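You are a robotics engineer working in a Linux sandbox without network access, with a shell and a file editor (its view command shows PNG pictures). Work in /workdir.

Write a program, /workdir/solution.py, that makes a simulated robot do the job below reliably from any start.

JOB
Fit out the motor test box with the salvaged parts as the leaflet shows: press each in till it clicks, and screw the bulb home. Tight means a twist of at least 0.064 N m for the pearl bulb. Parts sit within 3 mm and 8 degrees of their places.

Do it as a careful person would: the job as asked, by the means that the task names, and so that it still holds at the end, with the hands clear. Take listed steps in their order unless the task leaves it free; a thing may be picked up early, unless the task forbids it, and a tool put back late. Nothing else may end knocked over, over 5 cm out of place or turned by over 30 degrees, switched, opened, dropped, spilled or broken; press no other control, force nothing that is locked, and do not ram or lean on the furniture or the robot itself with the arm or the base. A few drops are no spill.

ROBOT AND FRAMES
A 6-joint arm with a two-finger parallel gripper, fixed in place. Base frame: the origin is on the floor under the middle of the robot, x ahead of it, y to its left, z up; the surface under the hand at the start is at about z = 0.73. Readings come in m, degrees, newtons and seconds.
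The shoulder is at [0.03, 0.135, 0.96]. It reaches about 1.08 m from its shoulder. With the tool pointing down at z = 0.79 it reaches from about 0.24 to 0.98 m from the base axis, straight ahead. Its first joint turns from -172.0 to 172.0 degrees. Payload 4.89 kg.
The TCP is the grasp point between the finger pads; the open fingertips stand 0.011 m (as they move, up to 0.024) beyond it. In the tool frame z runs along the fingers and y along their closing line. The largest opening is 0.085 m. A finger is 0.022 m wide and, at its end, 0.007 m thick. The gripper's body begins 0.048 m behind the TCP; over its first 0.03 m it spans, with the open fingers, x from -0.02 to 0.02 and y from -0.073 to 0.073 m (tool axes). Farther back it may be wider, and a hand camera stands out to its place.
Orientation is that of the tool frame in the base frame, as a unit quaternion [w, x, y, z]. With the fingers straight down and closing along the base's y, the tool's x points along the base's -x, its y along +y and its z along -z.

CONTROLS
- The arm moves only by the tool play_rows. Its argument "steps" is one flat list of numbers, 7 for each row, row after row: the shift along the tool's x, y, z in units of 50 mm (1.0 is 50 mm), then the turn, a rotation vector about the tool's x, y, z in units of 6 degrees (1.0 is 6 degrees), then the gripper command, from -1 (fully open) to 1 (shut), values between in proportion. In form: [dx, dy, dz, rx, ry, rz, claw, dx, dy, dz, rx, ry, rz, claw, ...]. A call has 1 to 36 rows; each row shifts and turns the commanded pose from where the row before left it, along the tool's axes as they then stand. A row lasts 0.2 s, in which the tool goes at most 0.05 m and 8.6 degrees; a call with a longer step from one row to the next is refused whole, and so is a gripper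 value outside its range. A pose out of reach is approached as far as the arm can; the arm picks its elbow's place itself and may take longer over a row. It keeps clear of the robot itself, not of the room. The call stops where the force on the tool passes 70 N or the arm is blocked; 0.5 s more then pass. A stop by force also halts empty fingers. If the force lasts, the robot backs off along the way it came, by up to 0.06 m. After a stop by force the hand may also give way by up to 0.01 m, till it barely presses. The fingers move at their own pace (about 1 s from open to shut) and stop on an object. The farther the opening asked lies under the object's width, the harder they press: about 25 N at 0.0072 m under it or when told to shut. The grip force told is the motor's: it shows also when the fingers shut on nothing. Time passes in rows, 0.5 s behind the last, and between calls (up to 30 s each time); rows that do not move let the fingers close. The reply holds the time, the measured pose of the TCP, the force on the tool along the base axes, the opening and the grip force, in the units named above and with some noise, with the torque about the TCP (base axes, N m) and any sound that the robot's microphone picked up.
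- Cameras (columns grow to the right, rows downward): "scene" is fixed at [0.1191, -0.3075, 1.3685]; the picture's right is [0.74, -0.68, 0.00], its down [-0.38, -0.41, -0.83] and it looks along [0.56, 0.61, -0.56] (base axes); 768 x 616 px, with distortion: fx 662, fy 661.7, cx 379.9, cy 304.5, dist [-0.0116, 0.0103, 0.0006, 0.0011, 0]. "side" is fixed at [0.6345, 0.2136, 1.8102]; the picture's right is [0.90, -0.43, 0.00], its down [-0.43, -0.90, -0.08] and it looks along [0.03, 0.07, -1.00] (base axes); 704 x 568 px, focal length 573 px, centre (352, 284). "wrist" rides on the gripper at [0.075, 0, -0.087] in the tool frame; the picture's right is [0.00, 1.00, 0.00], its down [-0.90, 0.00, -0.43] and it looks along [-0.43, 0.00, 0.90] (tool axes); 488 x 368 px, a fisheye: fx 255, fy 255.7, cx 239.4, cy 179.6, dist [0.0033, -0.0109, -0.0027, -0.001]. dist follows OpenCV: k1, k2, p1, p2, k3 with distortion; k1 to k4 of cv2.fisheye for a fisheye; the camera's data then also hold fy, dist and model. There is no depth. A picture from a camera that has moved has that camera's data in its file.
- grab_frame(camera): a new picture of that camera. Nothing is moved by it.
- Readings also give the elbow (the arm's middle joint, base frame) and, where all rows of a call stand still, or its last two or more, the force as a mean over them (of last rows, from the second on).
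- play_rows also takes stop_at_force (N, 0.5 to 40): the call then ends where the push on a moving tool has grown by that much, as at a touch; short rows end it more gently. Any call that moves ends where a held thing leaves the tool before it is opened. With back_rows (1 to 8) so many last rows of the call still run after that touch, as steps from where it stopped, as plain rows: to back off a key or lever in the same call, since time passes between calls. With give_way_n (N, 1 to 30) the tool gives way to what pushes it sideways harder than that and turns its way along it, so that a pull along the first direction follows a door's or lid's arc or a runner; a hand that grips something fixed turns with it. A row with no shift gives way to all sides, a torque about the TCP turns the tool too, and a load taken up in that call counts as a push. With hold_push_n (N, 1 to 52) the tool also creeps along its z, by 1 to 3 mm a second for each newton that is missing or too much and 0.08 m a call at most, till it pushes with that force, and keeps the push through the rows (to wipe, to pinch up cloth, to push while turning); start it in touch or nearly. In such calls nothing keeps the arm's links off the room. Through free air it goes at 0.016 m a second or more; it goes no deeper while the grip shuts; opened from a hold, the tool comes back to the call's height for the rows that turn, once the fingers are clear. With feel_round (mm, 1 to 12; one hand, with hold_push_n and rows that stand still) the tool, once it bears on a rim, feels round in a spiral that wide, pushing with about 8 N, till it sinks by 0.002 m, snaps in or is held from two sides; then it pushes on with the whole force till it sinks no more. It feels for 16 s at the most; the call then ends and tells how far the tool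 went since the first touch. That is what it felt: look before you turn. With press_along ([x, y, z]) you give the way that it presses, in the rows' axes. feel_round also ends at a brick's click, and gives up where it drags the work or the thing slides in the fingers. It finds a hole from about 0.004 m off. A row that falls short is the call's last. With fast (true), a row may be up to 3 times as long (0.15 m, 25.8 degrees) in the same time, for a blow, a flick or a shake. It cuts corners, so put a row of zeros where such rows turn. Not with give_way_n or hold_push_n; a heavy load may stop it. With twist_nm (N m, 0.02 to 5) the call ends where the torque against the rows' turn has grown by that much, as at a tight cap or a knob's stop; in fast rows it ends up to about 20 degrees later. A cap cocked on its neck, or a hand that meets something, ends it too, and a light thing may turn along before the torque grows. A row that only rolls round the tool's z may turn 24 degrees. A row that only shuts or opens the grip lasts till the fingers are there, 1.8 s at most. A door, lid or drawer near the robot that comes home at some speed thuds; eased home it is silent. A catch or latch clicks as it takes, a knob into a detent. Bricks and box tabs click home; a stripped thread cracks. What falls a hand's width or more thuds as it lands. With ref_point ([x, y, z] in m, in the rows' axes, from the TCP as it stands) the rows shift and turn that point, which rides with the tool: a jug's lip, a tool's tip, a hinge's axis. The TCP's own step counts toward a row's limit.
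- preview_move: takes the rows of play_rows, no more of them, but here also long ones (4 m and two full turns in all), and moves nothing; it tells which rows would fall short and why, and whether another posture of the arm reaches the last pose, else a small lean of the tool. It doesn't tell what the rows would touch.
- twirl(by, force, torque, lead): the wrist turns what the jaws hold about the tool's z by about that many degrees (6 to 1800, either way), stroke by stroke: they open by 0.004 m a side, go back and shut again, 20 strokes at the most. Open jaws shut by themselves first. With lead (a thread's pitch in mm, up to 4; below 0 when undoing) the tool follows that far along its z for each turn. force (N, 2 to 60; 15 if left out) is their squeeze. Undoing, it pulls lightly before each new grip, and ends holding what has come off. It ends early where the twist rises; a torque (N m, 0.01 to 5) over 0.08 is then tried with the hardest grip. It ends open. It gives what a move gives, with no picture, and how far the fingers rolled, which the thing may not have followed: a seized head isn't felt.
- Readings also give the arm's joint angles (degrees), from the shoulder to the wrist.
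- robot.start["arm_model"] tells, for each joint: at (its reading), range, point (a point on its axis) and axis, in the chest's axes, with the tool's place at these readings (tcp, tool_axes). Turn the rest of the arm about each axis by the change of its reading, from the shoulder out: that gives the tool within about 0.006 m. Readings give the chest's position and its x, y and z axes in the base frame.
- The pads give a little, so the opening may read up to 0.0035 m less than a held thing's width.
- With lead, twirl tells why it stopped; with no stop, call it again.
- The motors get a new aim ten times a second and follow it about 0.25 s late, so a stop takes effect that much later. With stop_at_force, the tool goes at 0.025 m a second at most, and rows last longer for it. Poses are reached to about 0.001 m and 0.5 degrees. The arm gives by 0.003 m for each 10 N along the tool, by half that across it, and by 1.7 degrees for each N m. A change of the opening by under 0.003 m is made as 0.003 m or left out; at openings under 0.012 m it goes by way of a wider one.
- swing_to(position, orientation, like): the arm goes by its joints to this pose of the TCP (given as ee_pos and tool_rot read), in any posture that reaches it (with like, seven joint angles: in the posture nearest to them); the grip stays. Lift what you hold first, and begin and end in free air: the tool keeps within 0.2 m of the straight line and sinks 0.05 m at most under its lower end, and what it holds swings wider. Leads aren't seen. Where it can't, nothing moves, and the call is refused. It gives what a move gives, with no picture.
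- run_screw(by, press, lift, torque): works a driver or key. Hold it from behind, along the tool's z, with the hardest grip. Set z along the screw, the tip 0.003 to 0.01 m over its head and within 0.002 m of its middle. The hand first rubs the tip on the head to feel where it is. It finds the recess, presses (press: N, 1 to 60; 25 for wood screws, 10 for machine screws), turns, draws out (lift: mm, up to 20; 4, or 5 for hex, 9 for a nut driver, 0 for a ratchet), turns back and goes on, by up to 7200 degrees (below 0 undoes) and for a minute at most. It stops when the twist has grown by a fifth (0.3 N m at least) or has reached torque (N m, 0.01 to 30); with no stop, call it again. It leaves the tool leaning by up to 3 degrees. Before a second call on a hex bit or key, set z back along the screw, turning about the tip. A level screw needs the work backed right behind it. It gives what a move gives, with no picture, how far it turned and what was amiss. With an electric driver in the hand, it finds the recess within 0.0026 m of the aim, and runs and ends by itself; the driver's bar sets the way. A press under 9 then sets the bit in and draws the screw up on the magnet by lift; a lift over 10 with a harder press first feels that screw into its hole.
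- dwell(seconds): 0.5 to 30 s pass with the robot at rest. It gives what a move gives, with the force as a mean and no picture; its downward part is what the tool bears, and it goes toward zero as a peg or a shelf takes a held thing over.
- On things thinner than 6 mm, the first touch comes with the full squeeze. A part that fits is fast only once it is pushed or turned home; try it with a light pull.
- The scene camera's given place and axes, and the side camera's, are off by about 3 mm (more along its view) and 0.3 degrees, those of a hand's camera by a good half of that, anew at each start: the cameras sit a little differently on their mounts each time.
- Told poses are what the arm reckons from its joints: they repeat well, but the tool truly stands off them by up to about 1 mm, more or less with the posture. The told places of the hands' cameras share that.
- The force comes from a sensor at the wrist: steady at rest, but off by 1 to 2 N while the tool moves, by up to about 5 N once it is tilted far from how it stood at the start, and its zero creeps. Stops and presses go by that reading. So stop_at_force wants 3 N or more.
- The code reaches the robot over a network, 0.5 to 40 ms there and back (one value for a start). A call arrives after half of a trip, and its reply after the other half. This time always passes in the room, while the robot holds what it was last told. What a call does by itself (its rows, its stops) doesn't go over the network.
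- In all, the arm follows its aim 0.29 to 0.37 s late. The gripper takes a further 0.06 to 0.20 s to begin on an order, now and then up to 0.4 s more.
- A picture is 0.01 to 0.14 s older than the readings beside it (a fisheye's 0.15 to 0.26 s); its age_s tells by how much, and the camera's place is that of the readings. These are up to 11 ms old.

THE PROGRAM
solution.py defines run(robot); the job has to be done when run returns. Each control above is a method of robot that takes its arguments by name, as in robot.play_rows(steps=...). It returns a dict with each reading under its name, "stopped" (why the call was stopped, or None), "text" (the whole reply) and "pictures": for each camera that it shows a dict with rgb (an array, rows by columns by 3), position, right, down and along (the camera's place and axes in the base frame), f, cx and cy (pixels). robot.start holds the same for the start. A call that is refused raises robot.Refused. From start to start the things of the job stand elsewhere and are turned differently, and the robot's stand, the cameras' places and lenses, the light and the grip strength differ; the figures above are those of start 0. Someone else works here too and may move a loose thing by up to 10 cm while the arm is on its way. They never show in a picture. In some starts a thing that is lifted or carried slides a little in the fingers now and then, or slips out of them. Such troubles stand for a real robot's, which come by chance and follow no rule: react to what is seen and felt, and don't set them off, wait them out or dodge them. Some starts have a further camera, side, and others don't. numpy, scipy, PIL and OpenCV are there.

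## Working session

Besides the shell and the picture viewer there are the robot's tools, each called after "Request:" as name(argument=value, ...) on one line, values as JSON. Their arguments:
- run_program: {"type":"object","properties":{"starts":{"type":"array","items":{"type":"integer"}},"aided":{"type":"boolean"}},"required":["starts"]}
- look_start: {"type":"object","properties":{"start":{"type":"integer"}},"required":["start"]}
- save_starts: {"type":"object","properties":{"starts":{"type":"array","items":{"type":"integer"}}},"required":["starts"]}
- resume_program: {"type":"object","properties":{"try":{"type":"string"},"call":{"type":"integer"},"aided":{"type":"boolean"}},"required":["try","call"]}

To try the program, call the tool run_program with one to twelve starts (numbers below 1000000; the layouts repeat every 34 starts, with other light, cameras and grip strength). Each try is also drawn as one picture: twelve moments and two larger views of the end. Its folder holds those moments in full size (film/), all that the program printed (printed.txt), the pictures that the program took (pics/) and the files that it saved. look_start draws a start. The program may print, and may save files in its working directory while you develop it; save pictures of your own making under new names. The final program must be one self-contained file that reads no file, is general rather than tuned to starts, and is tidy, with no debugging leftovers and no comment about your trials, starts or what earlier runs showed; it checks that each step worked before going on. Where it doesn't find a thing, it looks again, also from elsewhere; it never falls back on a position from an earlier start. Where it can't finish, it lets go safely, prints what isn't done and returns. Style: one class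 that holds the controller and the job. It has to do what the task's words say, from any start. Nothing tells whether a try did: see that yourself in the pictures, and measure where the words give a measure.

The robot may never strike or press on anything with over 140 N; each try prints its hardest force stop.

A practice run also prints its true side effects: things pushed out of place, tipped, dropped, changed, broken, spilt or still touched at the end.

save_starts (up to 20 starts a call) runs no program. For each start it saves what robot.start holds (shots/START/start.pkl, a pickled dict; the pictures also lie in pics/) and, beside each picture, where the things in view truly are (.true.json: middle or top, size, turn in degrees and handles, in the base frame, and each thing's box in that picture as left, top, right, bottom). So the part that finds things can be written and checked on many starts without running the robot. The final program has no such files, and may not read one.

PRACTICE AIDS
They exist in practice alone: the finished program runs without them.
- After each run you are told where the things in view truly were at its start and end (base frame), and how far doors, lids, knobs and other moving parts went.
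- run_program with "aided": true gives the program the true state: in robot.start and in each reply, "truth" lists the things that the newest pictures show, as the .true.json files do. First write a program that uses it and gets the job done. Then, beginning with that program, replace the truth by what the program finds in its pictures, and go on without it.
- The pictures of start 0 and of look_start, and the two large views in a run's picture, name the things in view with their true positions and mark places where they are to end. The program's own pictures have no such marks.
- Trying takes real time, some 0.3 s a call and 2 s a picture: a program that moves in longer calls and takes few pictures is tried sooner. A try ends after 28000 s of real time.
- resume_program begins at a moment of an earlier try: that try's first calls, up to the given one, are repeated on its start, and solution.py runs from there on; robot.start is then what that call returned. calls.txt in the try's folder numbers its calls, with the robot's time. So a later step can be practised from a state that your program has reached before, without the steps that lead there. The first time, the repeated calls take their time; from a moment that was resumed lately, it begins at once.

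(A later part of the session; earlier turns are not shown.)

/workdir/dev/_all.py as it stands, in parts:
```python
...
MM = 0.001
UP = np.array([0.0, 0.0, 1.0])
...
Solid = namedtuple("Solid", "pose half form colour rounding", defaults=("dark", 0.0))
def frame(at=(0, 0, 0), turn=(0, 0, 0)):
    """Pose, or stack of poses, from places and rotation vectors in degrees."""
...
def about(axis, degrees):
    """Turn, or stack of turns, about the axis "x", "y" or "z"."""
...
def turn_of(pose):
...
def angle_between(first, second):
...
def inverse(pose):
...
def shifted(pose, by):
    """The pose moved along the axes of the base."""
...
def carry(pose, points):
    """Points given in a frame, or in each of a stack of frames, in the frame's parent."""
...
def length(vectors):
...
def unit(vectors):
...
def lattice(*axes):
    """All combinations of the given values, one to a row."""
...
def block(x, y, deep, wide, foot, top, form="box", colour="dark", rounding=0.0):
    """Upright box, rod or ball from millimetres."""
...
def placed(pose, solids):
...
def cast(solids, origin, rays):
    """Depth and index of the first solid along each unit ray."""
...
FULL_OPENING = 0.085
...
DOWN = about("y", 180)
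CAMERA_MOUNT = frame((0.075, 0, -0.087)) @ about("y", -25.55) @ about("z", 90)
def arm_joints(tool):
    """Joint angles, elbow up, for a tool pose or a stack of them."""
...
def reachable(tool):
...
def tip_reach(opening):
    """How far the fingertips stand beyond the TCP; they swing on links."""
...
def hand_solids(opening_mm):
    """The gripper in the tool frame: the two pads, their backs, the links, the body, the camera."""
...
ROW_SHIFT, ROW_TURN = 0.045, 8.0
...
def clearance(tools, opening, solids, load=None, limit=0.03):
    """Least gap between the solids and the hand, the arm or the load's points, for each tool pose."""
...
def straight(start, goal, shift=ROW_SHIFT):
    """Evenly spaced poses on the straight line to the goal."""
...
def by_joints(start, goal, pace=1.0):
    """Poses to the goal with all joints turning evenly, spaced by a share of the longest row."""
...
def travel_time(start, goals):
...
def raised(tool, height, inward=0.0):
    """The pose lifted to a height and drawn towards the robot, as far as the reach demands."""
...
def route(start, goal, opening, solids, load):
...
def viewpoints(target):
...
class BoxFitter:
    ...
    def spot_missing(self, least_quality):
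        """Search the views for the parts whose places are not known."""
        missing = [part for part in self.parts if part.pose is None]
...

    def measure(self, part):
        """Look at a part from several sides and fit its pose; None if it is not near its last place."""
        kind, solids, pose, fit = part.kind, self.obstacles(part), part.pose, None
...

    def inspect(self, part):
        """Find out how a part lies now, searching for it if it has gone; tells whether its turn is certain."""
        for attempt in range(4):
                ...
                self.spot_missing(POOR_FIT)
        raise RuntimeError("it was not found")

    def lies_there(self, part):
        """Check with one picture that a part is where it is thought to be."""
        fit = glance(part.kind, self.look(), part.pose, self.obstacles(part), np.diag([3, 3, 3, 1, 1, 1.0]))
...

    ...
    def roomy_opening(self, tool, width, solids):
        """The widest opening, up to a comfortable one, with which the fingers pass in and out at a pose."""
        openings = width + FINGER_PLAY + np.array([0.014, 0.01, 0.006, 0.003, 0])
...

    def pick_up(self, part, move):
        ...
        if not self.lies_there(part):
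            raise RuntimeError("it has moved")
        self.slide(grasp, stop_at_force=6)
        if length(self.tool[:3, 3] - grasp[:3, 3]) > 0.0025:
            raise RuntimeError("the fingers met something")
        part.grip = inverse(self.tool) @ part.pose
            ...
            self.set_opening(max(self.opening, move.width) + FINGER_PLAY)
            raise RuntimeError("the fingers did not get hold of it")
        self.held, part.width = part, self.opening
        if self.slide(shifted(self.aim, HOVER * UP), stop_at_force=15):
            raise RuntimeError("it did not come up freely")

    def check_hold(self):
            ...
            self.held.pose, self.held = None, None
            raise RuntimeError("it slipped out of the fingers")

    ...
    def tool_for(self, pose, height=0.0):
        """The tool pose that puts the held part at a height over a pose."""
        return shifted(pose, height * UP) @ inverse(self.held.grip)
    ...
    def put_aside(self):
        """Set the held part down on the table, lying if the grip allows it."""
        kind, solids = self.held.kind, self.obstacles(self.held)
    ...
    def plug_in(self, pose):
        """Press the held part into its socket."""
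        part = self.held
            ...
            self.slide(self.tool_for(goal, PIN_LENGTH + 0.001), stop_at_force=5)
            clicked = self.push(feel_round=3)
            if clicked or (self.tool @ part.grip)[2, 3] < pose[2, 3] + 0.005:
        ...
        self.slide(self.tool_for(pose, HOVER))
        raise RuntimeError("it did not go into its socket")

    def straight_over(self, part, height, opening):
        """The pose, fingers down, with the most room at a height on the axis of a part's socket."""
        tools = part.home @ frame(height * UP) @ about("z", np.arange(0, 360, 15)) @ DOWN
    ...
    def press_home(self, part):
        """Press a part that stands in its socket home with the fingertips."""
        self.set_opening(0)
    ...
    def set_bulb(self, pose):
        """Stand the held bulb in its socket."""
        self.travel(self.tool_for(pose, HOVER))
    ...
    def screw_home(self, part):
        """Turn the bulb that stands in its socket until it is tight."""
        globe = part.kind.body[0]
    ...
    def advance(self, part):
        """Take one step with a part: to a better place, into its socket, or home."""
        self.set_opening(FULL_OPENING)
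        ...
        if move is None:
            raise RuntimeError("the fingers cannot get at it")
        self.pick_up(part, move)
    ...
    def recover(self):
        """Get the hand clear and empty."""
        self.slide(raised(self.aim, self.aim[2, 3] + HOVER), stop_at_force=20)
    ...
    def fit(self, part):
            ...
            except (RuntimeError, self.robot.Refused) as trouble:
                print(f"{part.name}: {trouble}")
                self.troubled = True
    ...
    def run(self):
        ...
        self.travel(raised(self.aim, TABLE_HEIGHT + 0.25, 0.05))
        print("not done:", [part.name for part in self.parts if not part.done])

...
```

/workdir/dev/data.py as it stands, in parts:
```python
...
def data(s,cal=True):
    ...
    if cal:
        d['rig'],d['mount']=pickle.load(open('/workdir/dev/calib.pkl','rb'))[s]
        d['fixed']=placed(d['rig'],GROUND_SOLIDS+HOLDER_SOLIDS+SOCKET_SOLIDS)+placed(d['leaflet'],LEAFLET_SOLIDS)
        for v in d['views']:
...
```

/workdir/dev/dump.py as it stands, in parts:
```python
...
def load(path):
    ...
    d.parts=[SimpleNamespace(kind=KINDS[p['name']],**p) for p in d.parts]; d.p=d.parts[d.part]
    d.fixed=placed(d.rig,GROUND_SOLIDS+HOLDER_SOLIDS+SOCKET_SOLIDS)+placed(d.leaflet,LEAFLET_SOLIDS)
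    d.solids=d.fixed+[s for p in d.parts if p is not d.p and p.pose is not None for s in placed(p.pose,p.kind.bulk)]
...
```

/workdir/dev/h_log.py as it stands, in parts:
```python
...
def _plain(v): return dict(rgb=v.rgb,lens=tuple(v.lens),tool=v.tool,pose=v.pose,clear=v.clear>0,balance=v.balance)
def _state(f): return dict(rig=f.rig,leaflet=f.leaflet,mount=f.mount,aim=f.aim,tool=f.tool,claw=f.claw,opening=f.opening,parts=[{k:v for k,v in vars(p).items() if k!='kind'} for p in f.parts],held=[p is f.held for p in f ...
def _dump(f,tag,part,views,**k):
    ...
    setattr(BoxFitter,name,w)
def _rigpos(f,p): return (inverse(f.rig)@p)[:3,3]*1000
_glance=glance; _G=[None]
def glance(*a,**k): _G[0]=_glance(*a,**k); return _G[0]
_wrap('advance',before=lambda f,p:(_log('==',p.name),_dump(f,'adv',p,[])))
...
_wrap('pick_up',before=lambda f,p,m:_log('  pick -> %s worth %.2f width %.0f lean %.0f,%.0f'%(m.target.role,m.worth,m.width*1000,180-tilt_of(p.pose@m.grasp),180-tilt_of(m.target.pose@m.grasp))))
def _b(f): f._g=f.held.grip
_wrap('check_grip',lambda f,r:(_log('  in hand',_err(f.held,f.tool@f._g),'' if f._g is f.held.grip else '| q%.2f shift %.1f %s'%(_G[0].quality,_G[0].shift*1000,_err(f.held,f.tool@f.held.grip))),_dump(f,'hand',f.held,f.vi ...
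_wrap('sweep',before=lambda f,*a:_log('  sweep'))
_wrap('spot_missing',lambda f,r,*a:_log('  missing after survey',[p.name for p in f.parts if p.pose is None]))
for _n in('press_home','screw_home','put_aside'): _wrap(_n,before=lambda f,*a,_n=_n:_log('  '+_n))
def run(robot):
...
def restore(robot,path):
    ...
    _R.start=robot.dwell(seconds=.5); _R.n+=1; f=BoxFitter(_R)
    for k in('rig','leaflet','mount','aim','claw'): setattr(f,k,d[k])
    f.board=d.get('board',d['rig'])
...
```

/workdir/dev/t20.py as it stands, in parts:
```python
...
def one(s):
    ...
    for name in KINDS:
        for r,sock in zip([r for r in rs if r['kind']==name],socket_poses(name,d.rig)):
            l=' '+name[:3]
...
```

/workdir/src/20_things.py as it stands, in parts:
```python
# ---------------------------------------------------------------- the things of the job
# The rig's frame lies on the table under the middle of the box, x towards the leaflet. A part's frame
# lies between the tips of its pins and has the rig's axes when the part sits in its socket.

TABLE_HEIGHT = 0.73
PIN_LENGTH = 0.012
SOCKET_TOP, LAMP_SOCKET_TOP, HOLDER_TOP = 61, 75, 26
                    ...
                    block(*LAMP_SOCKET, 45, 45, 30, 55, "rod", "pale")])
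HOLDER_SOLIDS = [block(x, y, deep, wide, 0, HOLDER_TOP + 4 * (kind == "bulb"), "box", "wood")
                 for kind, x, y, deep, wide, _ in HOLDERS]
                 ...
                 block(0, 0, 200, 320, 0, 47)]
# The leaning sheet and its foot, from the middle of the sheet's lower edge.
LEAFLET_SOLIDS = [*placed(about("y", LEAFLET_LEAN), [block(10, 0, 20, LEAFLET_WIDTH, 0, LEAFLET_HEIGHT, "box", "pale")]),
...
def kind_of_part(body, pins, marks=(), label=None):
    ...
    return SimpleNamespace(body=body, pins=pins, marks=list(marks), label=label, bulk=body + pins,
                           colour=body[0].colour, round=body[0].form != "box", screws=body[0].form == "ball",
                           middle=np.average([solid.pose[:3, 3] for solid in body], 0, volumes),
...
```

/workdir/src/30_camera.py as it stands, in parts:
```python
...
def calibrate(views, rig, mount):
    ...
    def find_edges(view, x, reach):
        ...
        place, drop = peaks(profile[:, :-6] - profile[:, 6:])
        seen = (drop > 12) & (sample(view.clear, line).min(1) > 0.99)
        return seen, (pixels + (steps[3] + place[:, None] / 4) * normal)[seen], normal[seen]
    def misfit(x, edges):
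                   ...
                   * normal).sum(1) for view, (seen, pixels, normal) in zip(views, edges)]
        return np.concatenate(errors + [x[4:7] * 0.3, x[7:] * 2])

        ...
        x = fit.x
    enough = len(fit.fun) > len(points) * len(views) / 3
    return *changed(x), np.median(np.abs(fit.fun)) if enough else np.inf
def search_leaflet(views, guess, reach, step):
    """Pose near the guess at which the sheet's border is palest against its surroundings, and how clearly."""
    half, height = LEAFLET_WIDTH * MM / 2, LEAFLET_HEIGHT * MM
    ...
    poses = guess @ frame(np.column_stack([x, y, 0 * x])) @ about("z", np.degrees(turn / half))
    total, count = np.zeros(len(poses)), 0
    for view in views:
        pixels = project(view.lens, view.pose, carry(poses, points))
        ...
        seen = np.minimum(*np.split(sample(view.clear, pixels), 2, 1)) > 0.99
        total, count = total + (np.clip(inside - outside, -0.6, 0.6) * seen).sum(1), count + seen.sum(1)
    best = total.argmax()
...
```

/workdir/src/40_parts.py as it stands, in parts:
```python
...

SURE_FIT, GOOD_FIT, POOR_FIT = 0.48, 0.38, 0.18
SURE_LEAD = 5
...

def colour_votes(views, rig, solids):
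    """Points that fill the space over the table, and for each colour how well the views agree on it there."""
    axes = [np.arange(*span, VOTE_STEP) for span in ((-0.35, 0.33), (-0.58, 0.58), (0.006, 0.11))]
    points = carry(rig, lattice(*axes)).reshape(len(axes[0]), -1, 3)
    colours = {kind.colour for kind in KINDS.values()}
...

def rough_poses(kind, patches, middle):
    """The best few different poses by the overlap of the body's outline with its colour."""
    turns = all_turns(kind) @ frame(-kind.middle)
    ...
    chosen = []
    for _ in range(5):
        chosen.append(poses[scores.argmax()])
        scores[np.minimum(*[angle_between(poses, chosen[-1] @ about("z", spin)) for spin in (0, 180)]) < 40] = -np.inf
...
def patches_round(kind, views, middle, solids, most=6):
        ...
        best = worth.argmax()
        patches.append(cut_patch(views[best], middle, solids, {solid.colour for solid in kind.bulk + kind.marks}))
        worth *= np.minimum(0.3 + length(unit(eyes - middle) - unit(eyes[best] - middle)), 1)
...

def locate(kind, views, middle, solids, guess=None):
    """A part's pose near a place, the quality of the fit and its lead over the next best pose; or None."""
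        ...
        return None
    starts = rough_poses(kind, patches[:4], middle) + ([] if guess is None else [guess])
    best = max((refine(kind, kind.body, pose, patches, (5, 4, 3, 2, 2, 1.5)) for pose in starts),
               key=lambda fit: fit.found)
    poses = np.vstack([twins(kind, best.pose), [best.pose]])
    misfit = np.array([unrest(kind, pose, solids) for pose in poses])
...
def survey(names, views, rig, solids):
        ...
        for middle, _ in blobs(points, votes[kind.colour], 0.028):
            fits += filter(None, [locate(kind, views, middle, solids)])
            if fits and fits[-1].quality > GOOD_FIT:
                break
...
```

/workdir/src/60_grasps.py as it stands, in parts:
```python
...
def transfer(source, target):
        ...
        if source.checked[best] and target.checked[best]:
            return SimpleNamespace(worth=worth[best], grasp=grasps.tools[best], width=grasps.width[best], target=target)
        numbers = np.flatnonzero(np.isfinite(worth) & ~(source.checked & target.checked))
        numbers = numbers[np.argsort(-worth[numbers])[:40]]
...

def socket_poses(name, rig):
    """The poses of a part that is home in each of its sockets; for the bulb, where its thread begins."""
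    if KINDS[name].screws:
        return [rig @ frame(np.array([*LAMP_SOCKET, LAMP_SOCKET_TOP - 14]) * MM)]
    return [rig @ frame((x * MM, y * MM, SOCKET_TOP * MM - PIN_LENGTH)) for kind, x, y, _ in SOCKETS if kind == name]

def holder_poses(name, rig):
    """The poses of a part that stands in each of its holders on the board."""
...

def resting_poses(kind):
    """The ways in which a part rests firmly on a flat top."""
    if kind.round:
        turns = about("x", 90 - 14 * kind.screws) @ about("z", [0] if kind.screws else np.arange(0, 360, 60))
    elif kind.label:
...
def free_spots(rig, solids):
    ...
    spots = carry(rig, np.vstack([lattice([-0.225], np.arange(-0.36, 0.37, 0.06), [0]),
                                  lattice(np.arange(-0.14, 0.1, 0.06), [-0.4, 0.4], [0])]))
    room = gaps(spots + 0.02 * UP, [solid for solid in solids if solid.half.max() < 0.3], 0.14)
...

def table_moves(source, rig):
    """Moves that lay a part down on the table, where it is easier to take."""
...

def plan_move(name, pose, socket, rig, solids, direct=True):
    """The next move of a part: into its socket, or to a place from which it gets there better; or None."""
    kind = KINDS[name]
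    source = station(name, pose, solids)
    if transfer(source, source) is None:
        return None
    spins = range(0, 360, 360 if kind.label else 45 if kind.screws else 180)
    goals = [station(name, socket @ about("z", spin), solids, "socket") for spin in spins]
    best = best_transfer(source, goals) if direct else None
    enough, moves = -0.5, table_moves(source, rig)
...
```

View /workdir/pics/a.png

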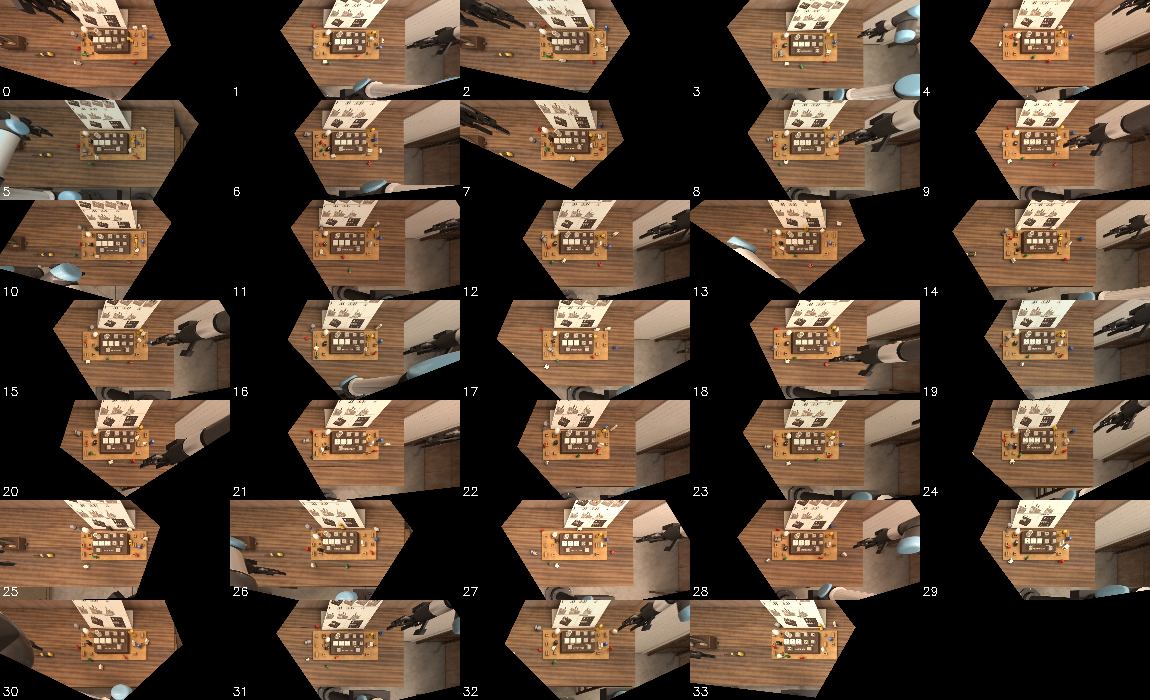

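```bash
cd /workdir && cat > src/70_control.py <<'EOF'
# ---------------------------------------------------------------- controller and job

PRESS_FORCE = 28
THREAD_PITCH = 3.6
SNUG_TWIST, TIGHT_TWIST = 0.075, 0.12


class BoxFitter:
    """Drives the robot and does the job. A step that does not work out raises RuntimeError."""

    def __init__(self, robot):
        self.robot = robot
        self.mount = CAMERA_MOUNT
        self.box = self.board = self.leaflet = self.held = None
        self.parts, self.views, self.hand_masks = [], [], {}
        self.claw = -1.0
        self.troubled = self.box_in_doubt = False
        self.read(robot.start)
        self.aim = self.tool

    # ------------------------------------------------------------ moving

    def read(self, reply):
        self.tool = frame(reply["ee_pos"])
        self.tool[:3, :3] = Rotation.from_quat(np.roll(reply["tool_rot"], -1)).as_matrix()
        self.opening = reply["opening"]
        self.clicked = "snap" in str(reply.get("heard"))
        return reply

    def is_at(self, pose, slack=1.0):
        return length(self.tool[:3, 3] - pose[:3, 3]) < 0.0013 * slack and angle_between(self.tool, pose) < slack

    def play(self, poses, **options):
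        """Run the tool through the poses, a row for each; returns why it stopped early, or None."""
        for first in range(0, len(poses), 36):
            steps = []
            for pose in poses[first:first + 36]:
                step, self.aim = inverse(self.aim) @ pose, pose
                steps += [*(step[:3, 3] / 0.05).tolist(), *(turn_of(step) / 6).tolist(), self.claw]
            stopped = self.read(self.robot.play_rows(steps=steps, **options))["stopped"]
            if stopped:
                break
        drift = inverse(self.aim) @ self.tool
        share = 0.25 if self.is_at(self.aim) and not stopped else 1
        self.aim = self.aim @ frame(share * drift[:3, 3], share * turn_of(drift))
        return stopped

    def slide(self, goal, shift=0.02, **options):
        """Move in a straight line."""
        return self.play([*straight(self.aim, goal, shift), goal], **options)

    def travel(self, goal):
        """Move to the goal by a way that keeps clear of everything known."""
        load = None if self.held is None else carry(self.held.grip, self.held.kind.points)
        stations = route(self.aim, goal, self.opening, self.obstacles(self.held), load)
        if stations is None:
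            raise RuntimeError("there is no free way")
        poses = [self.aim]
        for station in stations:
            poses += [*by_joints(poses[-1], station), station]
        stopped = self.play(poses[1:] + [goal])
        if not stopped and not self.is_at(goal):
            stopped = self.slide(goal, stop_at_force=10)
        if stopped or not self.is_at(goal, 3):
            raise RuntimeError(f"the arm did not arrive ({stopped})")

    def set_opening(self, opening):
        self.claw = float(np.clip(1 - 2 * opening / FULL_OPENING, -1, 1))
        self.play([self.aim])

    def shape_hand(self, opening):
        """Change the opening of the empty hand, high enough for the fingers to touch nothing."""
        if abs(opening - self.opening) < 0.001:
            return
        choices = np.array([raised(self.aim, self.aim[2, 3] + rise) for rise in np.arange(0, 0.15, 0.02)])
        room = np.min([clearance(choices, between, self.obstacles(), limit=0.01)
                       for between in np.linspace(self.opening, opening, 5)], 0)
        lowest = (room > room.max() - 0.001).argmax()
        if lowest:
            self.travel(choices[lowest])
        self.set_opening(opening)

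    def obstacles(self, *apart):
        """All known solids, apart from those of the given parts."""
        solids = placed(self.board, BOARD_SOLIDS) + placed(self.box, BOX_SOLIDS) + placed(self.leaflet, LEAFLET_SOLIDS)
        for part in self.parts:
            if part.pose is not None and not any(part is other for other in apart):
                solids += placed(part.pose, part.kind.bulk)
        return solids

    # ------------------------------------------------------------ looking

    def look(self):
        """Take a picture with the hand camera and keep it."""
        picture = self.robot.grab_frame(camera="wrist")["pictures"]["wrist"]
        lens, opening = lens_of(picture), round(self.opening / MM)
        if opening not in self.hand_masks:
            rays = fisheye_rays(lens)
            hand = cast(hand_solids(opening)[:13], self.mount[:3, 3], rays @ self.mount[:3, :3].T)[1]
            hidden = grow(hand >= 0, 2) | grow(hand >= 2, 5) | (rays[..., 2] < np.cos(0.96))
            self.hand_masks[opening] = 1 - hidden.astype(np.float32)
        view = SimpleNamespace(rgb=picture["rgb"], lens=lens, tool=self.tool,
                               pose=self.tool @ self.mount, clear=self.hand_masks[opening])
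        view.balance = white_balance(view, self.obstacles(self.held))
        self.views.append(view)
        return view

    def look_from(self, tool):
        """Look from the nearest free pose above the given one or nearer to the robot."""
        choices = np.array([raised(tool, tool[2, 3] + rise, inward)
                            for inward, rise in product((0, 0.02, 0.05, 0.1), (0, 0.03, 0.06))])
        free = reachable(choices) & (clearance(choices, self.opening, self.obstacles()) > 0.025)
        if free.any():
            self.travel(choices[free.argmax()])
            self.look()

    def look_at(self, points, screens):
        """Look at points past the screens, from close by and from another side than before."""
        target = points.mean(0)
        tools = viewpoints(target)
        tools = tools[reachable(tools)]
        eyes = (tools @ self.mount)[:, :3, 3]
        apart = np.ones(len(tools))
        for view in self.views:
            apart = np.minimum(apart, length(unit(eyes - target) - unit(view.pose[:3, 3] - target)) / 0.85)
        worth = share_in_sight(points, eyes, screens) * (0.1 + apart) * (0.15 / length(eyes - target)) ** 0.6
        order = np.argsort(-worth / (1 + 0.08 * travel_time(self.aim, tools)))
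        order = order[worth[order] > 0.05]
        solids = self.obstacles() + [Solid(frame(target), np.full(3, 0.03), "ball")]
        for first in range(0, len(order), 60):
            batch = tools[order[first:first + 60]]
            free = clearance(batch, self.opening, solids) > 0.014
            if free.any():
                self.travel(batch[free.argmax()])
                self.look()
                return

    def look_at_box(self):
        self.views = []
        for yaw, lean, y, far in ((0, 0, 0, 0.3), (-80, 22, -0.06, 0.22), (0, -20, 0, 0.22), (80, 22, 0.06, 0.22)):
            spot = carry(CAMERA_MOUNT, np.array([(0, -0.1 * far, far)]))[0]
            self.look_from(self.box @ frame((-0.01, y, SOCKET_TOP * MM), (0, 0, yaw))
                           @ about("y", lean) @ DOWN @ frame(-spot))

    def sweep(self):
        """Look down on the whole working area."""
        for x, y in ((0.1, 0.17), (0.1, 0.36), (-0.13, 0.33), (-0.13, 0.11),
                     (-0.13, -0.11), (-0.13, -0.33), (0.1, -0.36), (0.1, -0.17), (0.1, 0)):
            self.look_from(self.board @ frame((x, y, 0.2)) @ DOWN)

    def measure_box(self, mount_stiffness):
        """Take over the box's pose and the camera's mount that fit the views, if any do."""
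        if len(self.views) < 3:
            return False
        _, box = search_box(self.views[0], self.box, 0.024, np.arange(-6, 6.1, 0.5), 0.0015)
        screens = [solid for part in self.parts if part.pose is not None for solid in placed(part.pose, part.kind.body)]
        box, mount, misfit = calibrate(self.views, box, self.mount, mount_stiffness, screens)
        if misfit > 0.5:
            return False
        self.box, self.mount, self.hand_masks = box, mount, {}
        for view in self.views:
            view.pose = view.tool @ mount
        for part in self.parts:
            part.pose = box @ part.socket if part.done else part.pose
        return True

    def find_box(self):
        """Find box and leaflet from afar, then measure them, and the camera's mount, from close by."""
        pictures = self.robot.start["pictures"]
        for swing in (0, -25, 50):
            if swing:
                self.slide(about("z", swing) @ self.aim, ROW_SHIFT)
                pictures = {name: self.robot.grab_frame(camera=name)["pictures"][name] for name in pictures}
            views = [fixed_view(picture) for picture in pictures.values()]
            found = [search_box(view, frame((0.55, 0.15, TABLE_HEIGHT)), 0.7, np.arange(-180, 180, 6), 0.006)
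                     for view in views]
            best = np.argmax([quality for quality, _ in found])
            quality, self.box = search_box(views[best], found[best][1], 0.02, np.arange(-4, 5), 0.003)
            if quality > 0.65:
                self.board = self.box
                self.leaflet = search_leaflet(views, self.box @ frame((0.2, 0, 0)), (7, 25, 5), 0.01)
                self.look_at_box()
                if self.measure_box(1):
                    break
        else:
            raise RuntimeError("the test box was not found")
        self.board = self.box
        self.sweep()
        self.measure_box(1)
        self.board = self.box
        for reach, step in (((6, 6, 4), 0.004), ((4, 4, 4), 0.001)):
            self.leaflet = search_leaflet(self.views, self.leaflet, reach, step)

EOF
cat > src/80_job.py <<'EOF'
    def spot_missing(self, least_quality, false_places=()):
        """Search the views for the parts whose places are not known."""
        missing = [part for part in self.parts if part.pose is None]
        for name, fit in survey([part.name for part in missing], self.views, self.board, self.obstacles(), false_places):
            if fit.quality > least_quality:
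                next(part for part in missing if part.name == name and part.pose is None).pose = fit.pose

    def measure(self, part):
        """Look at a part from several sides and fit its pose; None if it is not near its last place."""
        kind, solids, pose, fit = part.kind, self.obstacles(part), part.pose, None
        self.views = []
        for count in range(1, 7):
            if fit and fit.quality > GOOD_FIT:
                self.look_at(carry(pose, kind.telltales), solids + placed(pose, kind.body))
            else:
                self.look_at(middle_of(kind, pose) + lattice((-0.01, 0.01), (-0.01, 0.01), [0]), solids)
            if count < 3 or len(self.views) < 2:
                continue
            fit = locate(kind, self.views, middle_of(kind, pose), solids, pose, 40)
            if not fit or fit.quality < POOR_FIT:
                return None
            for stand in self.board @ holder_poses(part.name):
                if kind.round and length(fit.pose[:3, 3] - stand[:3, 3]) < 0.003 and tilt_of(fit.pose) < 4:
                    fit.pose, fit.lead = shifted(stand, fit.pose[:3, 3] - stand[:3, 3]), np.inf
            pose = fit.pose
            if fit.quality > SURE_FIT and (fit.lead > SURE_LEAD or self.in_socket(part, pose)):
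                break
        return fit if fit and fit.quality > GOOD_FIT else None

    def inspect(self, part):
        """Find out how a part lies now, searching for it if it has gone; tells whether its turn is certain."""
        self.shape_hand(FULL_OPENING)
        false_places = []
        for _ in range(4):
            if part.pose is None and self.views:
                self.spot_missing(GOOD_FIT)
            if part.pose is None:
                self.look_at_box()
                self.sweep()
                self.spot_missing(POOR_FIT, false_places)
            if part.pose is None:
                break
            fit = self.measure(part)
            if fit:
                part.pose = fit.pose
                return fit.lead > SURE_LEAD
            false_places.append(middle_of(part.kind, part.pose))
            part.pose = None
        self.views = []
        raise RuntimeError("it was not found")

    def lies_there(self, part):
        """Check with one picture that a part is where it is thought to be."""
        fit = glance(part.kind, self.look(), part.pose, self.obstacles(part))
        return fit.quality > POOR_FIT and fit.shift < 0.003

    def in_socket(self, part, pose):
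        """Whether a part in this pose stands in its socket, home or not."""
        offset = inverse(self.box @ part.socket) @ pose
        return length(offset[:2, 3]) < 0.006 and -0.009 < offset[2, 3] < 0.009 and tilt_of(offset) < 15

    # ------------------------------------------------------------ handling

    def roomy_opening(self, tool, width, solids):
        """The widest opening, up to a comfortable one, with which the fingers pass in and out at a pose."""
        openings = np.minimum(width + FINGER_PLAY + np.array([0.014, 0.01, 0.006, 0.003, 0]), FULL_OPENING)
        way = np.array([above(tool, height) for height in (0, 0.01, 0.02, HOVER)])
        room = np.array([clearance(way, opening, solids, limit=0.003).min() for opening in openings])
        return openings[(room > room.max() - 0.0007).argmax()]

    def pick_up(self, part, move):
        grasp = move.source.pose @ move.grasp
        self.shape_hand(self.roomy_opening(grasp, move.width, self.obstacles(part)))
        self.travel(above(grasp, HOVER))
        if not self.lies_there(part):
            raise RuntimeError("it has moved")
        self.slide(grasp, stop_at_force=6)
        if not self.is_at(grasp, 2):
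            raise RuntimeError("the fingers met something")
        part.grip = inverse(self.tool) @ move.source.pose
        self.set_opening(move.width - 0.006 if part.kind.screws else 0)
        if abs(self.opening - move.width) > 0.003:
            self.set_opening(max(self.opening, move.width) + FINGER_PLAY)
            raise RuntimeError("the fingers did not get hold of it")
        self.held, part.width = part, self.opening
        if self.slide(shifted(self.aim, HOVER * UP), stop_at_force=15):
            self.check_hold()
            self.let_go()
            raise RuntimeError("it did not come up freely")

    def check_hold(self):
        if self.opening < self.held.width - 0.003:
            self.play([self.aim] * 5)
        if self.opening < max(self.held.width - 0.003 if self.held.kind.screws else 0, 0.0008):
            self.held.pose, self.held, self.views = None, None, []
            raise RuntimeError("it slipped out of the fingers")

    def check_grip(self, least_slide):
        """Look how the held part sits between the fingers, and take a slide into account."""
        self.check_hold()
        part, view = self.held, self.look()
        fit = glance_in_hand(part.kind, view, self.tool @ part.grip, self.opening, self.obstacles(part))
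        if fit.quality < HELD_FIT or abs(self.opening - part.width) > 0.003:
            raise RuntimeError("it has turned between the fingers")
        if fit.shift > least_slide:
            part.grip = inverse(self.tool) @ fit.pose

    def tool_for(self, pose, height=0.0):
        """The tool pose that puts the held part at a height over a pose."""
        return shifted(pose, height * UP) @ inverse(self.held.grip)

    def let_go(self):
        part, self.held = self.held, None
        part.pose = self.tool @ part.grip
        self.set_opening(self.roomy_opening(self.aim, max(self.opening, part.width), self.obstacles(part)))
        self.slide(above(self.aim, HOVER))

    def lay_down(self, pose):
        self.travel(self.tool_for(pose, HOVER))
        self.slide(self.tool_for(pose, -0.001), 0.004, stop_at_force=4)
        self.check_hold()
        self.let_go()

    def put_aside(self):
        """Set the held part down on the table, lying if the grip allows it."""
        kind, solids = self.held.kind, self.obstacles(self.held)
        rests = np.vstack([resting_poses(kind, 15), [frame()]])
        poses = (frame(free_spots(self.board, solids))[:, None, None] @ about("z", np.arange(0, 360, 30))[:, None]
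                 @ rests).reshape(-1, 4, 4)
        tools = self.tool_for(poses)
        room = clearance(tools, self.opening + FINGER_PLAY, solids, limit=0.001) * 1000
        self.lay_down(poses[np.argmax(99 * reachable(tools) + room - tools[:, 2, 2] - poses[:, 2, 2])])

    def push(self, force, **options):
        """Press straight down."""
        self.play([self.aim] * 10, hold_push_n=force, press_along=(-self.aim[2, :3]).tolist(), **options)

    def plug_in(self, pose):
        """Press the held part into its socket."""
        part = self.held
        self.travel(self.tool_for(pose, HOVER))
        self.check_grip(0.003)
        self.box_in_doubt = True
        for options in ({"feel_round": 3}, {}, {"feel_round": 5}):
            self.slide(self.tool_for(pose, PIN_LENGTH + 0.012), stop_at_force=15)
            self.slide(self.tool_for(pose, PIN_LENGTH + 0.001), stop_at_force=5)
            self.check_hold()
            self.push(PRESS_FORCE, **options)
            clicked = self.clicked
            if not clicked:
                self.check_grip(0.001)
            if clicked or self.in_socket(part, self.tool @ part.grip):
                self.let_go()
                part.pose = pose
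                part.done = clicked and self.lies_there(part)
                self.box_in_doubt = not part.done
                return
        raise RuntimeError("it did not go into its socket")

    def straight_over(self, part, height, opening):
        """The pose, fingers down, with the most room at a height on the axis of a part's socket."""
        tools = self.box @ part.socket @ frame(height * UP) @ about("z", np.arange(0, 360, 15)) @ DOWN
        room = clearance(tools, opening, self.obstacles(part), limit=0.008) * reachable(tools)
        return tools[np.argmax(room / MM - np.abs(arm_joints(tools)[:, 5]))]

    def press_home(self, part):
        """Press a part that stands in its socket home with the fingertips."""
        self.shape_hand(0)
        seated = self.straight_over(part, part.kind.points[:, 2].max() + tip_reach(0), 0)
        self.travel(shifted(seated, HOVER * UP))
        self.slide(seated, 0.004, stop_at_force=4)
        clicked = self.clicked
        self.push(PRESS_FORCE)
        home = clicked or self.clicked or abs(self.tool[2, 3] - seated[2, 3]) < 0.0015
        self.slide(shifted(self.aim, HOVER * UP))
        self.shape_hand(FULL_OPENING)
        part.pose = self.box @ part.socket
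        part.done = home and self.lies_there(part)

    def set_bulb(self, pose):
        """Stand the held bulb in its socket."""
        self.travel(self.tool_for(pose, HOVER))
        self.check_grip(0.003)
        self.slide(self.tool_for(pose, 0.025))
        self.slide(self.tool_for(pose, -0.002), 0.004, stop_at_force=4)
        if not self.in_socket(self.held, self.tool @ self.held.grip):
            self.push(6, feel_round=4)
        self.check_hold()
        if not self.in_socket(self.held, self.tool @ self.held.grip):
            self.box_in_doubt = True
            raise RuntimeError("it did not go into its socket")
        self.let_go()

    def screw_home(self, part):
        """Turn the bulb that stands in its socket until it is tight."""
        globe, start = part.kind.body[0], self.box @ part.socket
        width = 2 * globe.half[0]
        self.shape_hand(width + 0.014)
        grasp = self.straight_over(part, (part.pose @ globe.pose)[2, 3] - start[2, 3] - 0.008 + tip_reach(width), self.opening)
        self.travel(shifted(grasp, HOVER * UP))
        if self.slide(grasp, stop_at_force=6):
            raise RuntimeError("the fingers met something")
        for torque in (SNUG_TWIST, TIGHT_TWIST):
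            reply = self.read(self.robot.twirl(by=1440, force=15, torque=torque, lead=THREAD_PITCH))
        self.aim = self.tool
        self.set_opening(width + 0.024)
        self.slide(shifted(self.aim, HOVER * UP))
        part.pose = shifted(start, -THREAD_LENGTH * UP)
        part.done = "torque" in str(reply["stopped"]) and self.lies_there(part)

    # ------------------------------------------------------------ the job

    def plan(self, part, direct):
        return plan_move(part.name, part.pose, self.box @ part.socket, self.board, self.obstacles(part), direct)

    def clear_way(self, part):
        """Lay aside the nearest loose part that keeps the fingers from the given one."""
        others = [other for other in self.parts if other is not part and other.pose is not None and not other.done]
        others.sort(key=lambda other: length(middle_of(other.kind, other.pose) - middle_of(part.kind, part.pose)))
        for count, other in enumerate(others[:3], 1):
            if source_station(part.name, part.pose, self.obstacles(part, *others[:count])):
                self.inspect(other)
                move = self.plan(other, False)
                if move:
                    self.pick_up(other, move)
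                    self.lay_down(move.target.pose)
                    return
        raise RuntimeError("the fingers cannot get at it")

    def advance(self, part):
        """Take one step with a part: to a better place, into its socket, or home."""
        if self.box_in_doubt:
            self.shape_hand(FULL_OPENING)
            self.look_at_box()
            self.measure_box(100)
            self.box_in_doubt = False
        certain = self.inspect(part)
        if self.in_socket(part, part.pose):
            (self.screw_home if part.kind.screws else self.press_home)(part)
        elif move := self.plan(part, certain):
            self.pick_up(part, move)
            put = self.lay_down if move.target.role == "table" else self.set_bulb if part.kind.screws else self.plug_in
            put(move.target.pose)
        else:
            self.clear_way(part)

    def recover(self):
        """Get the hand clear and empty."""
        self.aim = self.tool
        stuck = self.slide(raised(self.aim, min(self.aim[2, 3] + HOVER, TABLE_HEIGHT + 0.2)), stop_at_force=15)
        if self.held:
            self.check_hold()
            (self.let_go if stuck else self.put_aside)()

    def fit(self, part):
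        for _ in range(12):
            try:
                if self.troubled:
                    self.recover()
                self.troubled = False
                self.advance(part)
            except (RuntimeError, self.robot.Refused) as trouble:
                print(f"{part.name}: {trouble}")
                self.troubled = True
            if part.done:
                return

    def run(self):
        self.find_box()
        self.parts = [SimpleNamespace(name=name, kind=kind, socket=socket, pose=None, done=False)
                      for name, kind in KINDS.items() for socket in socket_poses(name)]
        self.spot_missing(POOR_FIT)
        for part in self.parts:
            self.fit(part)
        self.travel(raised(self.aim, TABLE_HEIGHT + 0.25, 0.05))
        print("not done:", [part.name for part in self.parts if not part.done])


def run(robot):
    cv2.setNumThreads(1)
    BoxFitter(robot).run()
EOF
python3 - <<'EOF'
import re
def edit(f,*pairs):
    s=open('/workdir/'+f).read()
    for a,b in pairs:
        assert a in s,(f,a)
        s=s.replace(a,b)
    open('/workdir/'+f,'w').write(s)
open('/workdir/dev/ed.py','w').write('''def edit(f,*pairs):
    s=open('/workdir/'+f).read()
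    for a,b in pairs:
        if isinstance(a,tuple): i=s.index(a[0]); j=s.index(a[1],i+1) if a[1] else len(s); s=s[:i]+b+s[j:]; continue
        assert a in s,(f,a)
        s=s.replace(a,b)
    open('/workdir/'+f,'w').write(s)
''')
import sys; sys.path.insert(0,'/workdir/dev'); from ed import edit
edit('src/20_things.py',(("HOLDER_SOLIDS = [","# The leaning"),'''BOX_SOLIDS = [block(0, 0, 200, 320, 0, 47)] + SOCKET_SOLIDS
# The table, the wall behind it, the board and its holders.
BOARD_SOLIDS = [block(0, 0, 1600, 3000, -100, 0, "box", "table"), block(480, 0, 200, 3000, -100, 1500, "box", "table"),
                block(-10, 0, 290, 650, -20, 12, "box", "wood"),
                *(block(x, y, deep, wide, 0, HOLDER_TOP + 4 * (kind == "bulb"), "box", "wood")
                  for kind, x, y, deep, wide, _ in HOLDERS)]
'''),("PIN_LENGTH = 0.012","PIN_LENGTH, THREAD_LENGTH = 0.012, 0.0065"),("The rig's frame lies on the table under the middle of the box","The box's frame lies on the table under its middle"),("rig's axes","box's axes"))
edit('src/30_camera.py',("rig","box"),("oboxin","origin") if 0 else ("",""),("def calibrate(views, box, mount):","def calibrate(views, box, mount, mount_stiffness, screens):"),
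 ("[x[4:7] * 0.3, x[7:] * 2]","[mount_stiffness * x[4:] * np.repeat((0.3, 2), 3)]"),
 ("seen = (drop > 12) & (sample(view.clear, line).min(1) > 0.99)","""eye, spots = (view.tool @ new_mount)[:3, 3], carry(new_box, points + 0.003 * np.stack([outward, -outward]))
        hidden = cast(screens, eye, unit(spots - eye))[0] < length(spots - eye) + 0.03
        seen = (drop > 12) & (sample(view.clear, line).min(1) > 0.99) & ~hidden.any(0)"""),
 ("enough = len(fit.fun) > len(points) * len(views) / 3","enough = len(fit.fun) > len(points) * len(views) / (3 + len(screens))"),
 (", and how clearly.","."),("    total, count = np.zeros(len(poses)), 0\n","    total = np.zeros(len(poses))\n"),
 (("        total, count = total +",None),'''        total += (np.clip(inside - outside, -0.6, 0.6) * seen).sum(1)
    return poses[total.argmax()]


'''),("boxht","right"))
edit('src/40_parts.py',("views, rig, solids","views, board, solids"),("carry(rig,","carry(board,"),
 ("SURE_FIT, GOOD_FIT, POOR_FIT = 0.48, 0.38, 0.18","SURE_FIT, GOOD_FIT, HELD_FIT, POOR_FIT = 0.48, 0.38, 0.27, 0.18"),
 ("def survey(names, views, board, solids):","def survey(names, views, board, solids, false_places):"),
 ("            fits += filter(None, [locate(kind, views, middle, solids)])\n","""            if all(length(middle - place) > 0.012 for place in false_places):
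                fits += filter(None, [locate(kind, views, middle, solids, None, 15)])
"""),
 ("def rough_poses(kind, patches, middle):\n    \"\"\"The best few different poses by the overlap of the body's outline with its colour.","def rough_poses(kind, patches, middle, count):\n    \"\"\"The best different poses by the overlap of the body's outline with its colour."),
 ("    for _ in range(5):\n        chosen","    while len(chosen) < count and np.isfinite(scores.max()):\n        chosen"),
 ("def locate(kind, views, middle, solids, guess=None):","def locate(kind, views, middle, solids, guess, tries):"),
 (("    starts = rough_poses(","    poses = np.vstack([twins"),'''    fits = []
    for pose in ([] if guess is None else [guess]) + rough_poses(kind, patches[:4], middle, tries):
        fits.append(refine(kind, kind.body, pose, patches, (5, 4, 3, 2, 2, 1.5)))
        best = max(fits, key=lambda fit: fit.found)
        if len(fits) >= 5 and best.quality > SURE_FIT:
            break
'''),
 (("def glance(",None),'''def apart_by(kind, pose, other):
    return length(carry(pose, kind.points) - carry(other, kind.points)).mean()


def glance(kind, view, pose, solids):
    """Fit a part near the pose where it should lie, in one picture."""
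    patch = cut_patch(view, middle_of(kind, pose), solids, kind.colours)
    fit = refine(kind, kind.bulk, pose, [patch], (5, 4, 3, 2, 1.5, 1.5), np.diag([3, 3, 3, 1, 1, 1]))
    fit.shift = apart_by(kind, fit.pose, pose)
    return fit


def glance_in_hand(kind, view, pose, opening, solids):
    """Fit a held part in one picture; it can have slid between the pads, most easily downwards."""
    middle, closing = middle_of(kind, pose), view.tool[:3, 1]
    view = SimpleNamespace(**dict(vars(view), clear=np.ones_like(view.clear)))
    patch = cut_patch(view, middle, solids + placed(view.tool, hand_solids(round(opening / MM))[:12]), kind.colours)
    sliding = np.diag([0.15, 0.15, 0.03]) + 30 * np.outer(closing, closing)
    tether = block_diag(sliding, 3 * np.eye(3) - 2.3 * np.outer(closing, closing))
    across = unit(np.cross(closing, middle - view.pose[:3, 3]))
    way = np.linalg.solve(sliding, across)
    fits = [refine(kind, kind.bulk + kind.marks, shifted(pose, way * slide / (way @ across)), [patch],
                   (3, 2, 1.5, 1.5, 1, 1), tether) for slide in np.arange(-2, 3) * 0.0035]
    for fit in fits:
        fit.shift = apart_by(kind, fit.pose, pose)
    return max(fits, key=lambda fit: fit.found - fit.shift / MM)


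'''),("{solid.colour for solid in kind.bulk + kind.marks}","kind.colours"))
edit('src/20_things.py',("colour=body[0].colour, round","colours={solid.colour for solid in (*body, *pins, *marks)},\n                           colour=body[0].colour, round"))
edit('src/60_grasps.py',("def socket_poses(name, rig):","def socket_poses(name):"),("def holder_poses(name, rig):","def holder_poses(name):"),("[rig @ frame","[frame"),
 ("width=grasps.width[best], target=target)","width=grasps.width[best],\n                                   source=source, target=target)"),
 ("def resting_poses(kind):","def resting_poses(kind, step=60):"),("np.arange(0, 360, 60))","np.arange(0, 360, step))"),
 ("[-0.4, 0.4], [0])","[0.4], [0])"),("(rig,","(board,"),("source, rig)","source, board)"),("socket, rig, solids, direct=True","socket, board, solids, direct"),
 ('''    source = station(name, pose, solids)
    if transfer(source, source) is None:
        return None
''','''    source = source_station(name, pose, solids)
    if source is None:
        return None
'''),("if direct else None","if direct and np.allclose(source.pose, pose) else None"),
 ("def plan_move(",'''def source_station(name, pose, solids):
    """The station at which a part can be taken, if need be by fingers that turn it a little as they shut; or None."""
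    middle = middle_of(KINDS[name], pose)
    axes = np.vstack([pose[:3, :3].T, -pose[:3, :3].T])
    for turn in np.vstack([(0, 0, 0), 13 * axes, 26 * axes]):
        source = station(name, frame(middle, turn) @ shifted(pose, -middle), solids)
        if transfer(source, source):
            return source
    return None


def plan_move('''))
edit('dev/data.py',("placed(d['rig'],GROUND_SOLIDS+HOLDER_SOLIDS+SOCKET_SOLIDS)","placed(d['rig'],BOARD_SOLIDS+BOX_SOLIDS)"))
edit('dev/dump.py',("placed(d.rig,GROUND_SOLIDS+HOLDER_SOLIDS+SOCKET_SOLIDS)","placed(getattr(d,'board',d.rig),BOARD_SOLIDS)+placed(d.rig,BOX_SOLIDS)"))
edit('dev/t20.py',("socket_poses(name,d.rig)","d.rig@socket_poses(name)"))
edit('dev/h_log.py',("dict(rig=f.rig,","dict(rig=f.box,board=f.board,"),("inverse(f.rig)","inverse(f.box)"),("for k in('rig','leaflet'","f.box=d['rig']\n    for k in('leaflet'"),
 ("def glance(*a","_gh=glance_in_hand\ndef glance_in_hand(*a,**k): _G[0]=_gh(*a,**k); _log('  in hand q%.2f shift %.1f'%(_G[0].quality,_G[0].shift*1000),_err(_F[0].held,a[2]),_err(_F[0].held,_G[0].pose) if _G[0].shift>.003 else ''); _dump(_F[0],'hand',_F[0].held,[a[1]],grip0=_F[0].held.grip); return _G[0]\n_F=[None]\n_wrap('__init__',lambda f,r,*a:_F.__setitem__(0,f))\n_wrap('measure_box',lambda f,r,*a:_log('  box',r,(inverse(f.board)@f.box)[:3,3]*1000,'%.2f'%turn_of(inverse(f.board)@f.box)[2]))\ndef glance(*a"),
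 (("def _b(f)","_wrap('sweep'"),""),("'put_aside')","'put_aside','clear_way')"),
 ("_wrap('spot_missing',lambda f,r,*a:_log('  missing after survey',[p.name for p in f.parts if p.pose is None]))","_wrap('spot_missing',lambda f,r,*a:_log('  missing after survey',[p.name for p in f.parts if p.pose is None]),lambda f,*a:_dump(f,'surv',next(p for p in f.parts if p.pose is None),f.views))"))
EOF
grep -n "rig" src/*.py | grep -v "right\|origin"; python3 build.py; export OMP_NUM_THREADS=1 OPENBLAS_NUM_THREADS=1; python3 dev/t20.py | awk '{n=gsub(/T\(/,"T("); if ($0 ~ /NONE/ || $0 ~ /\)T\(/ || $1==9 || $1==27) print; else printf "%s:%s:%d ", $1,$2,n}'
```

```text
1696 linesmultiprocessing.pool.RemoteTraceback: 
"""
Traceback (most recent call last):
  File "/workdir/dev/t20.py", line 11, in one
    m=plan_move(name,r['pose'],sock,d.rig,sol)
TypeError: plan_move() missing 1 required positional argument: 'direct'
"""

The above exception was the direct cause of the following exception:

Traceback (most recent call last):
  File "/workdir/dev/t20.py", line 20, in <module>
    print('\n'.join(Pool(2).map(one,list(map(int,sys.argv[1:])) or range(34),1)))
                    ~~~~~~~~~~~^^^^^^^^^^^^^^^^^^^^^^^^^^^^^^^^^^^^^^^^^^^^^^^^
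TypeError: plan_move() missing 1 required positional argument: 'direct'
```

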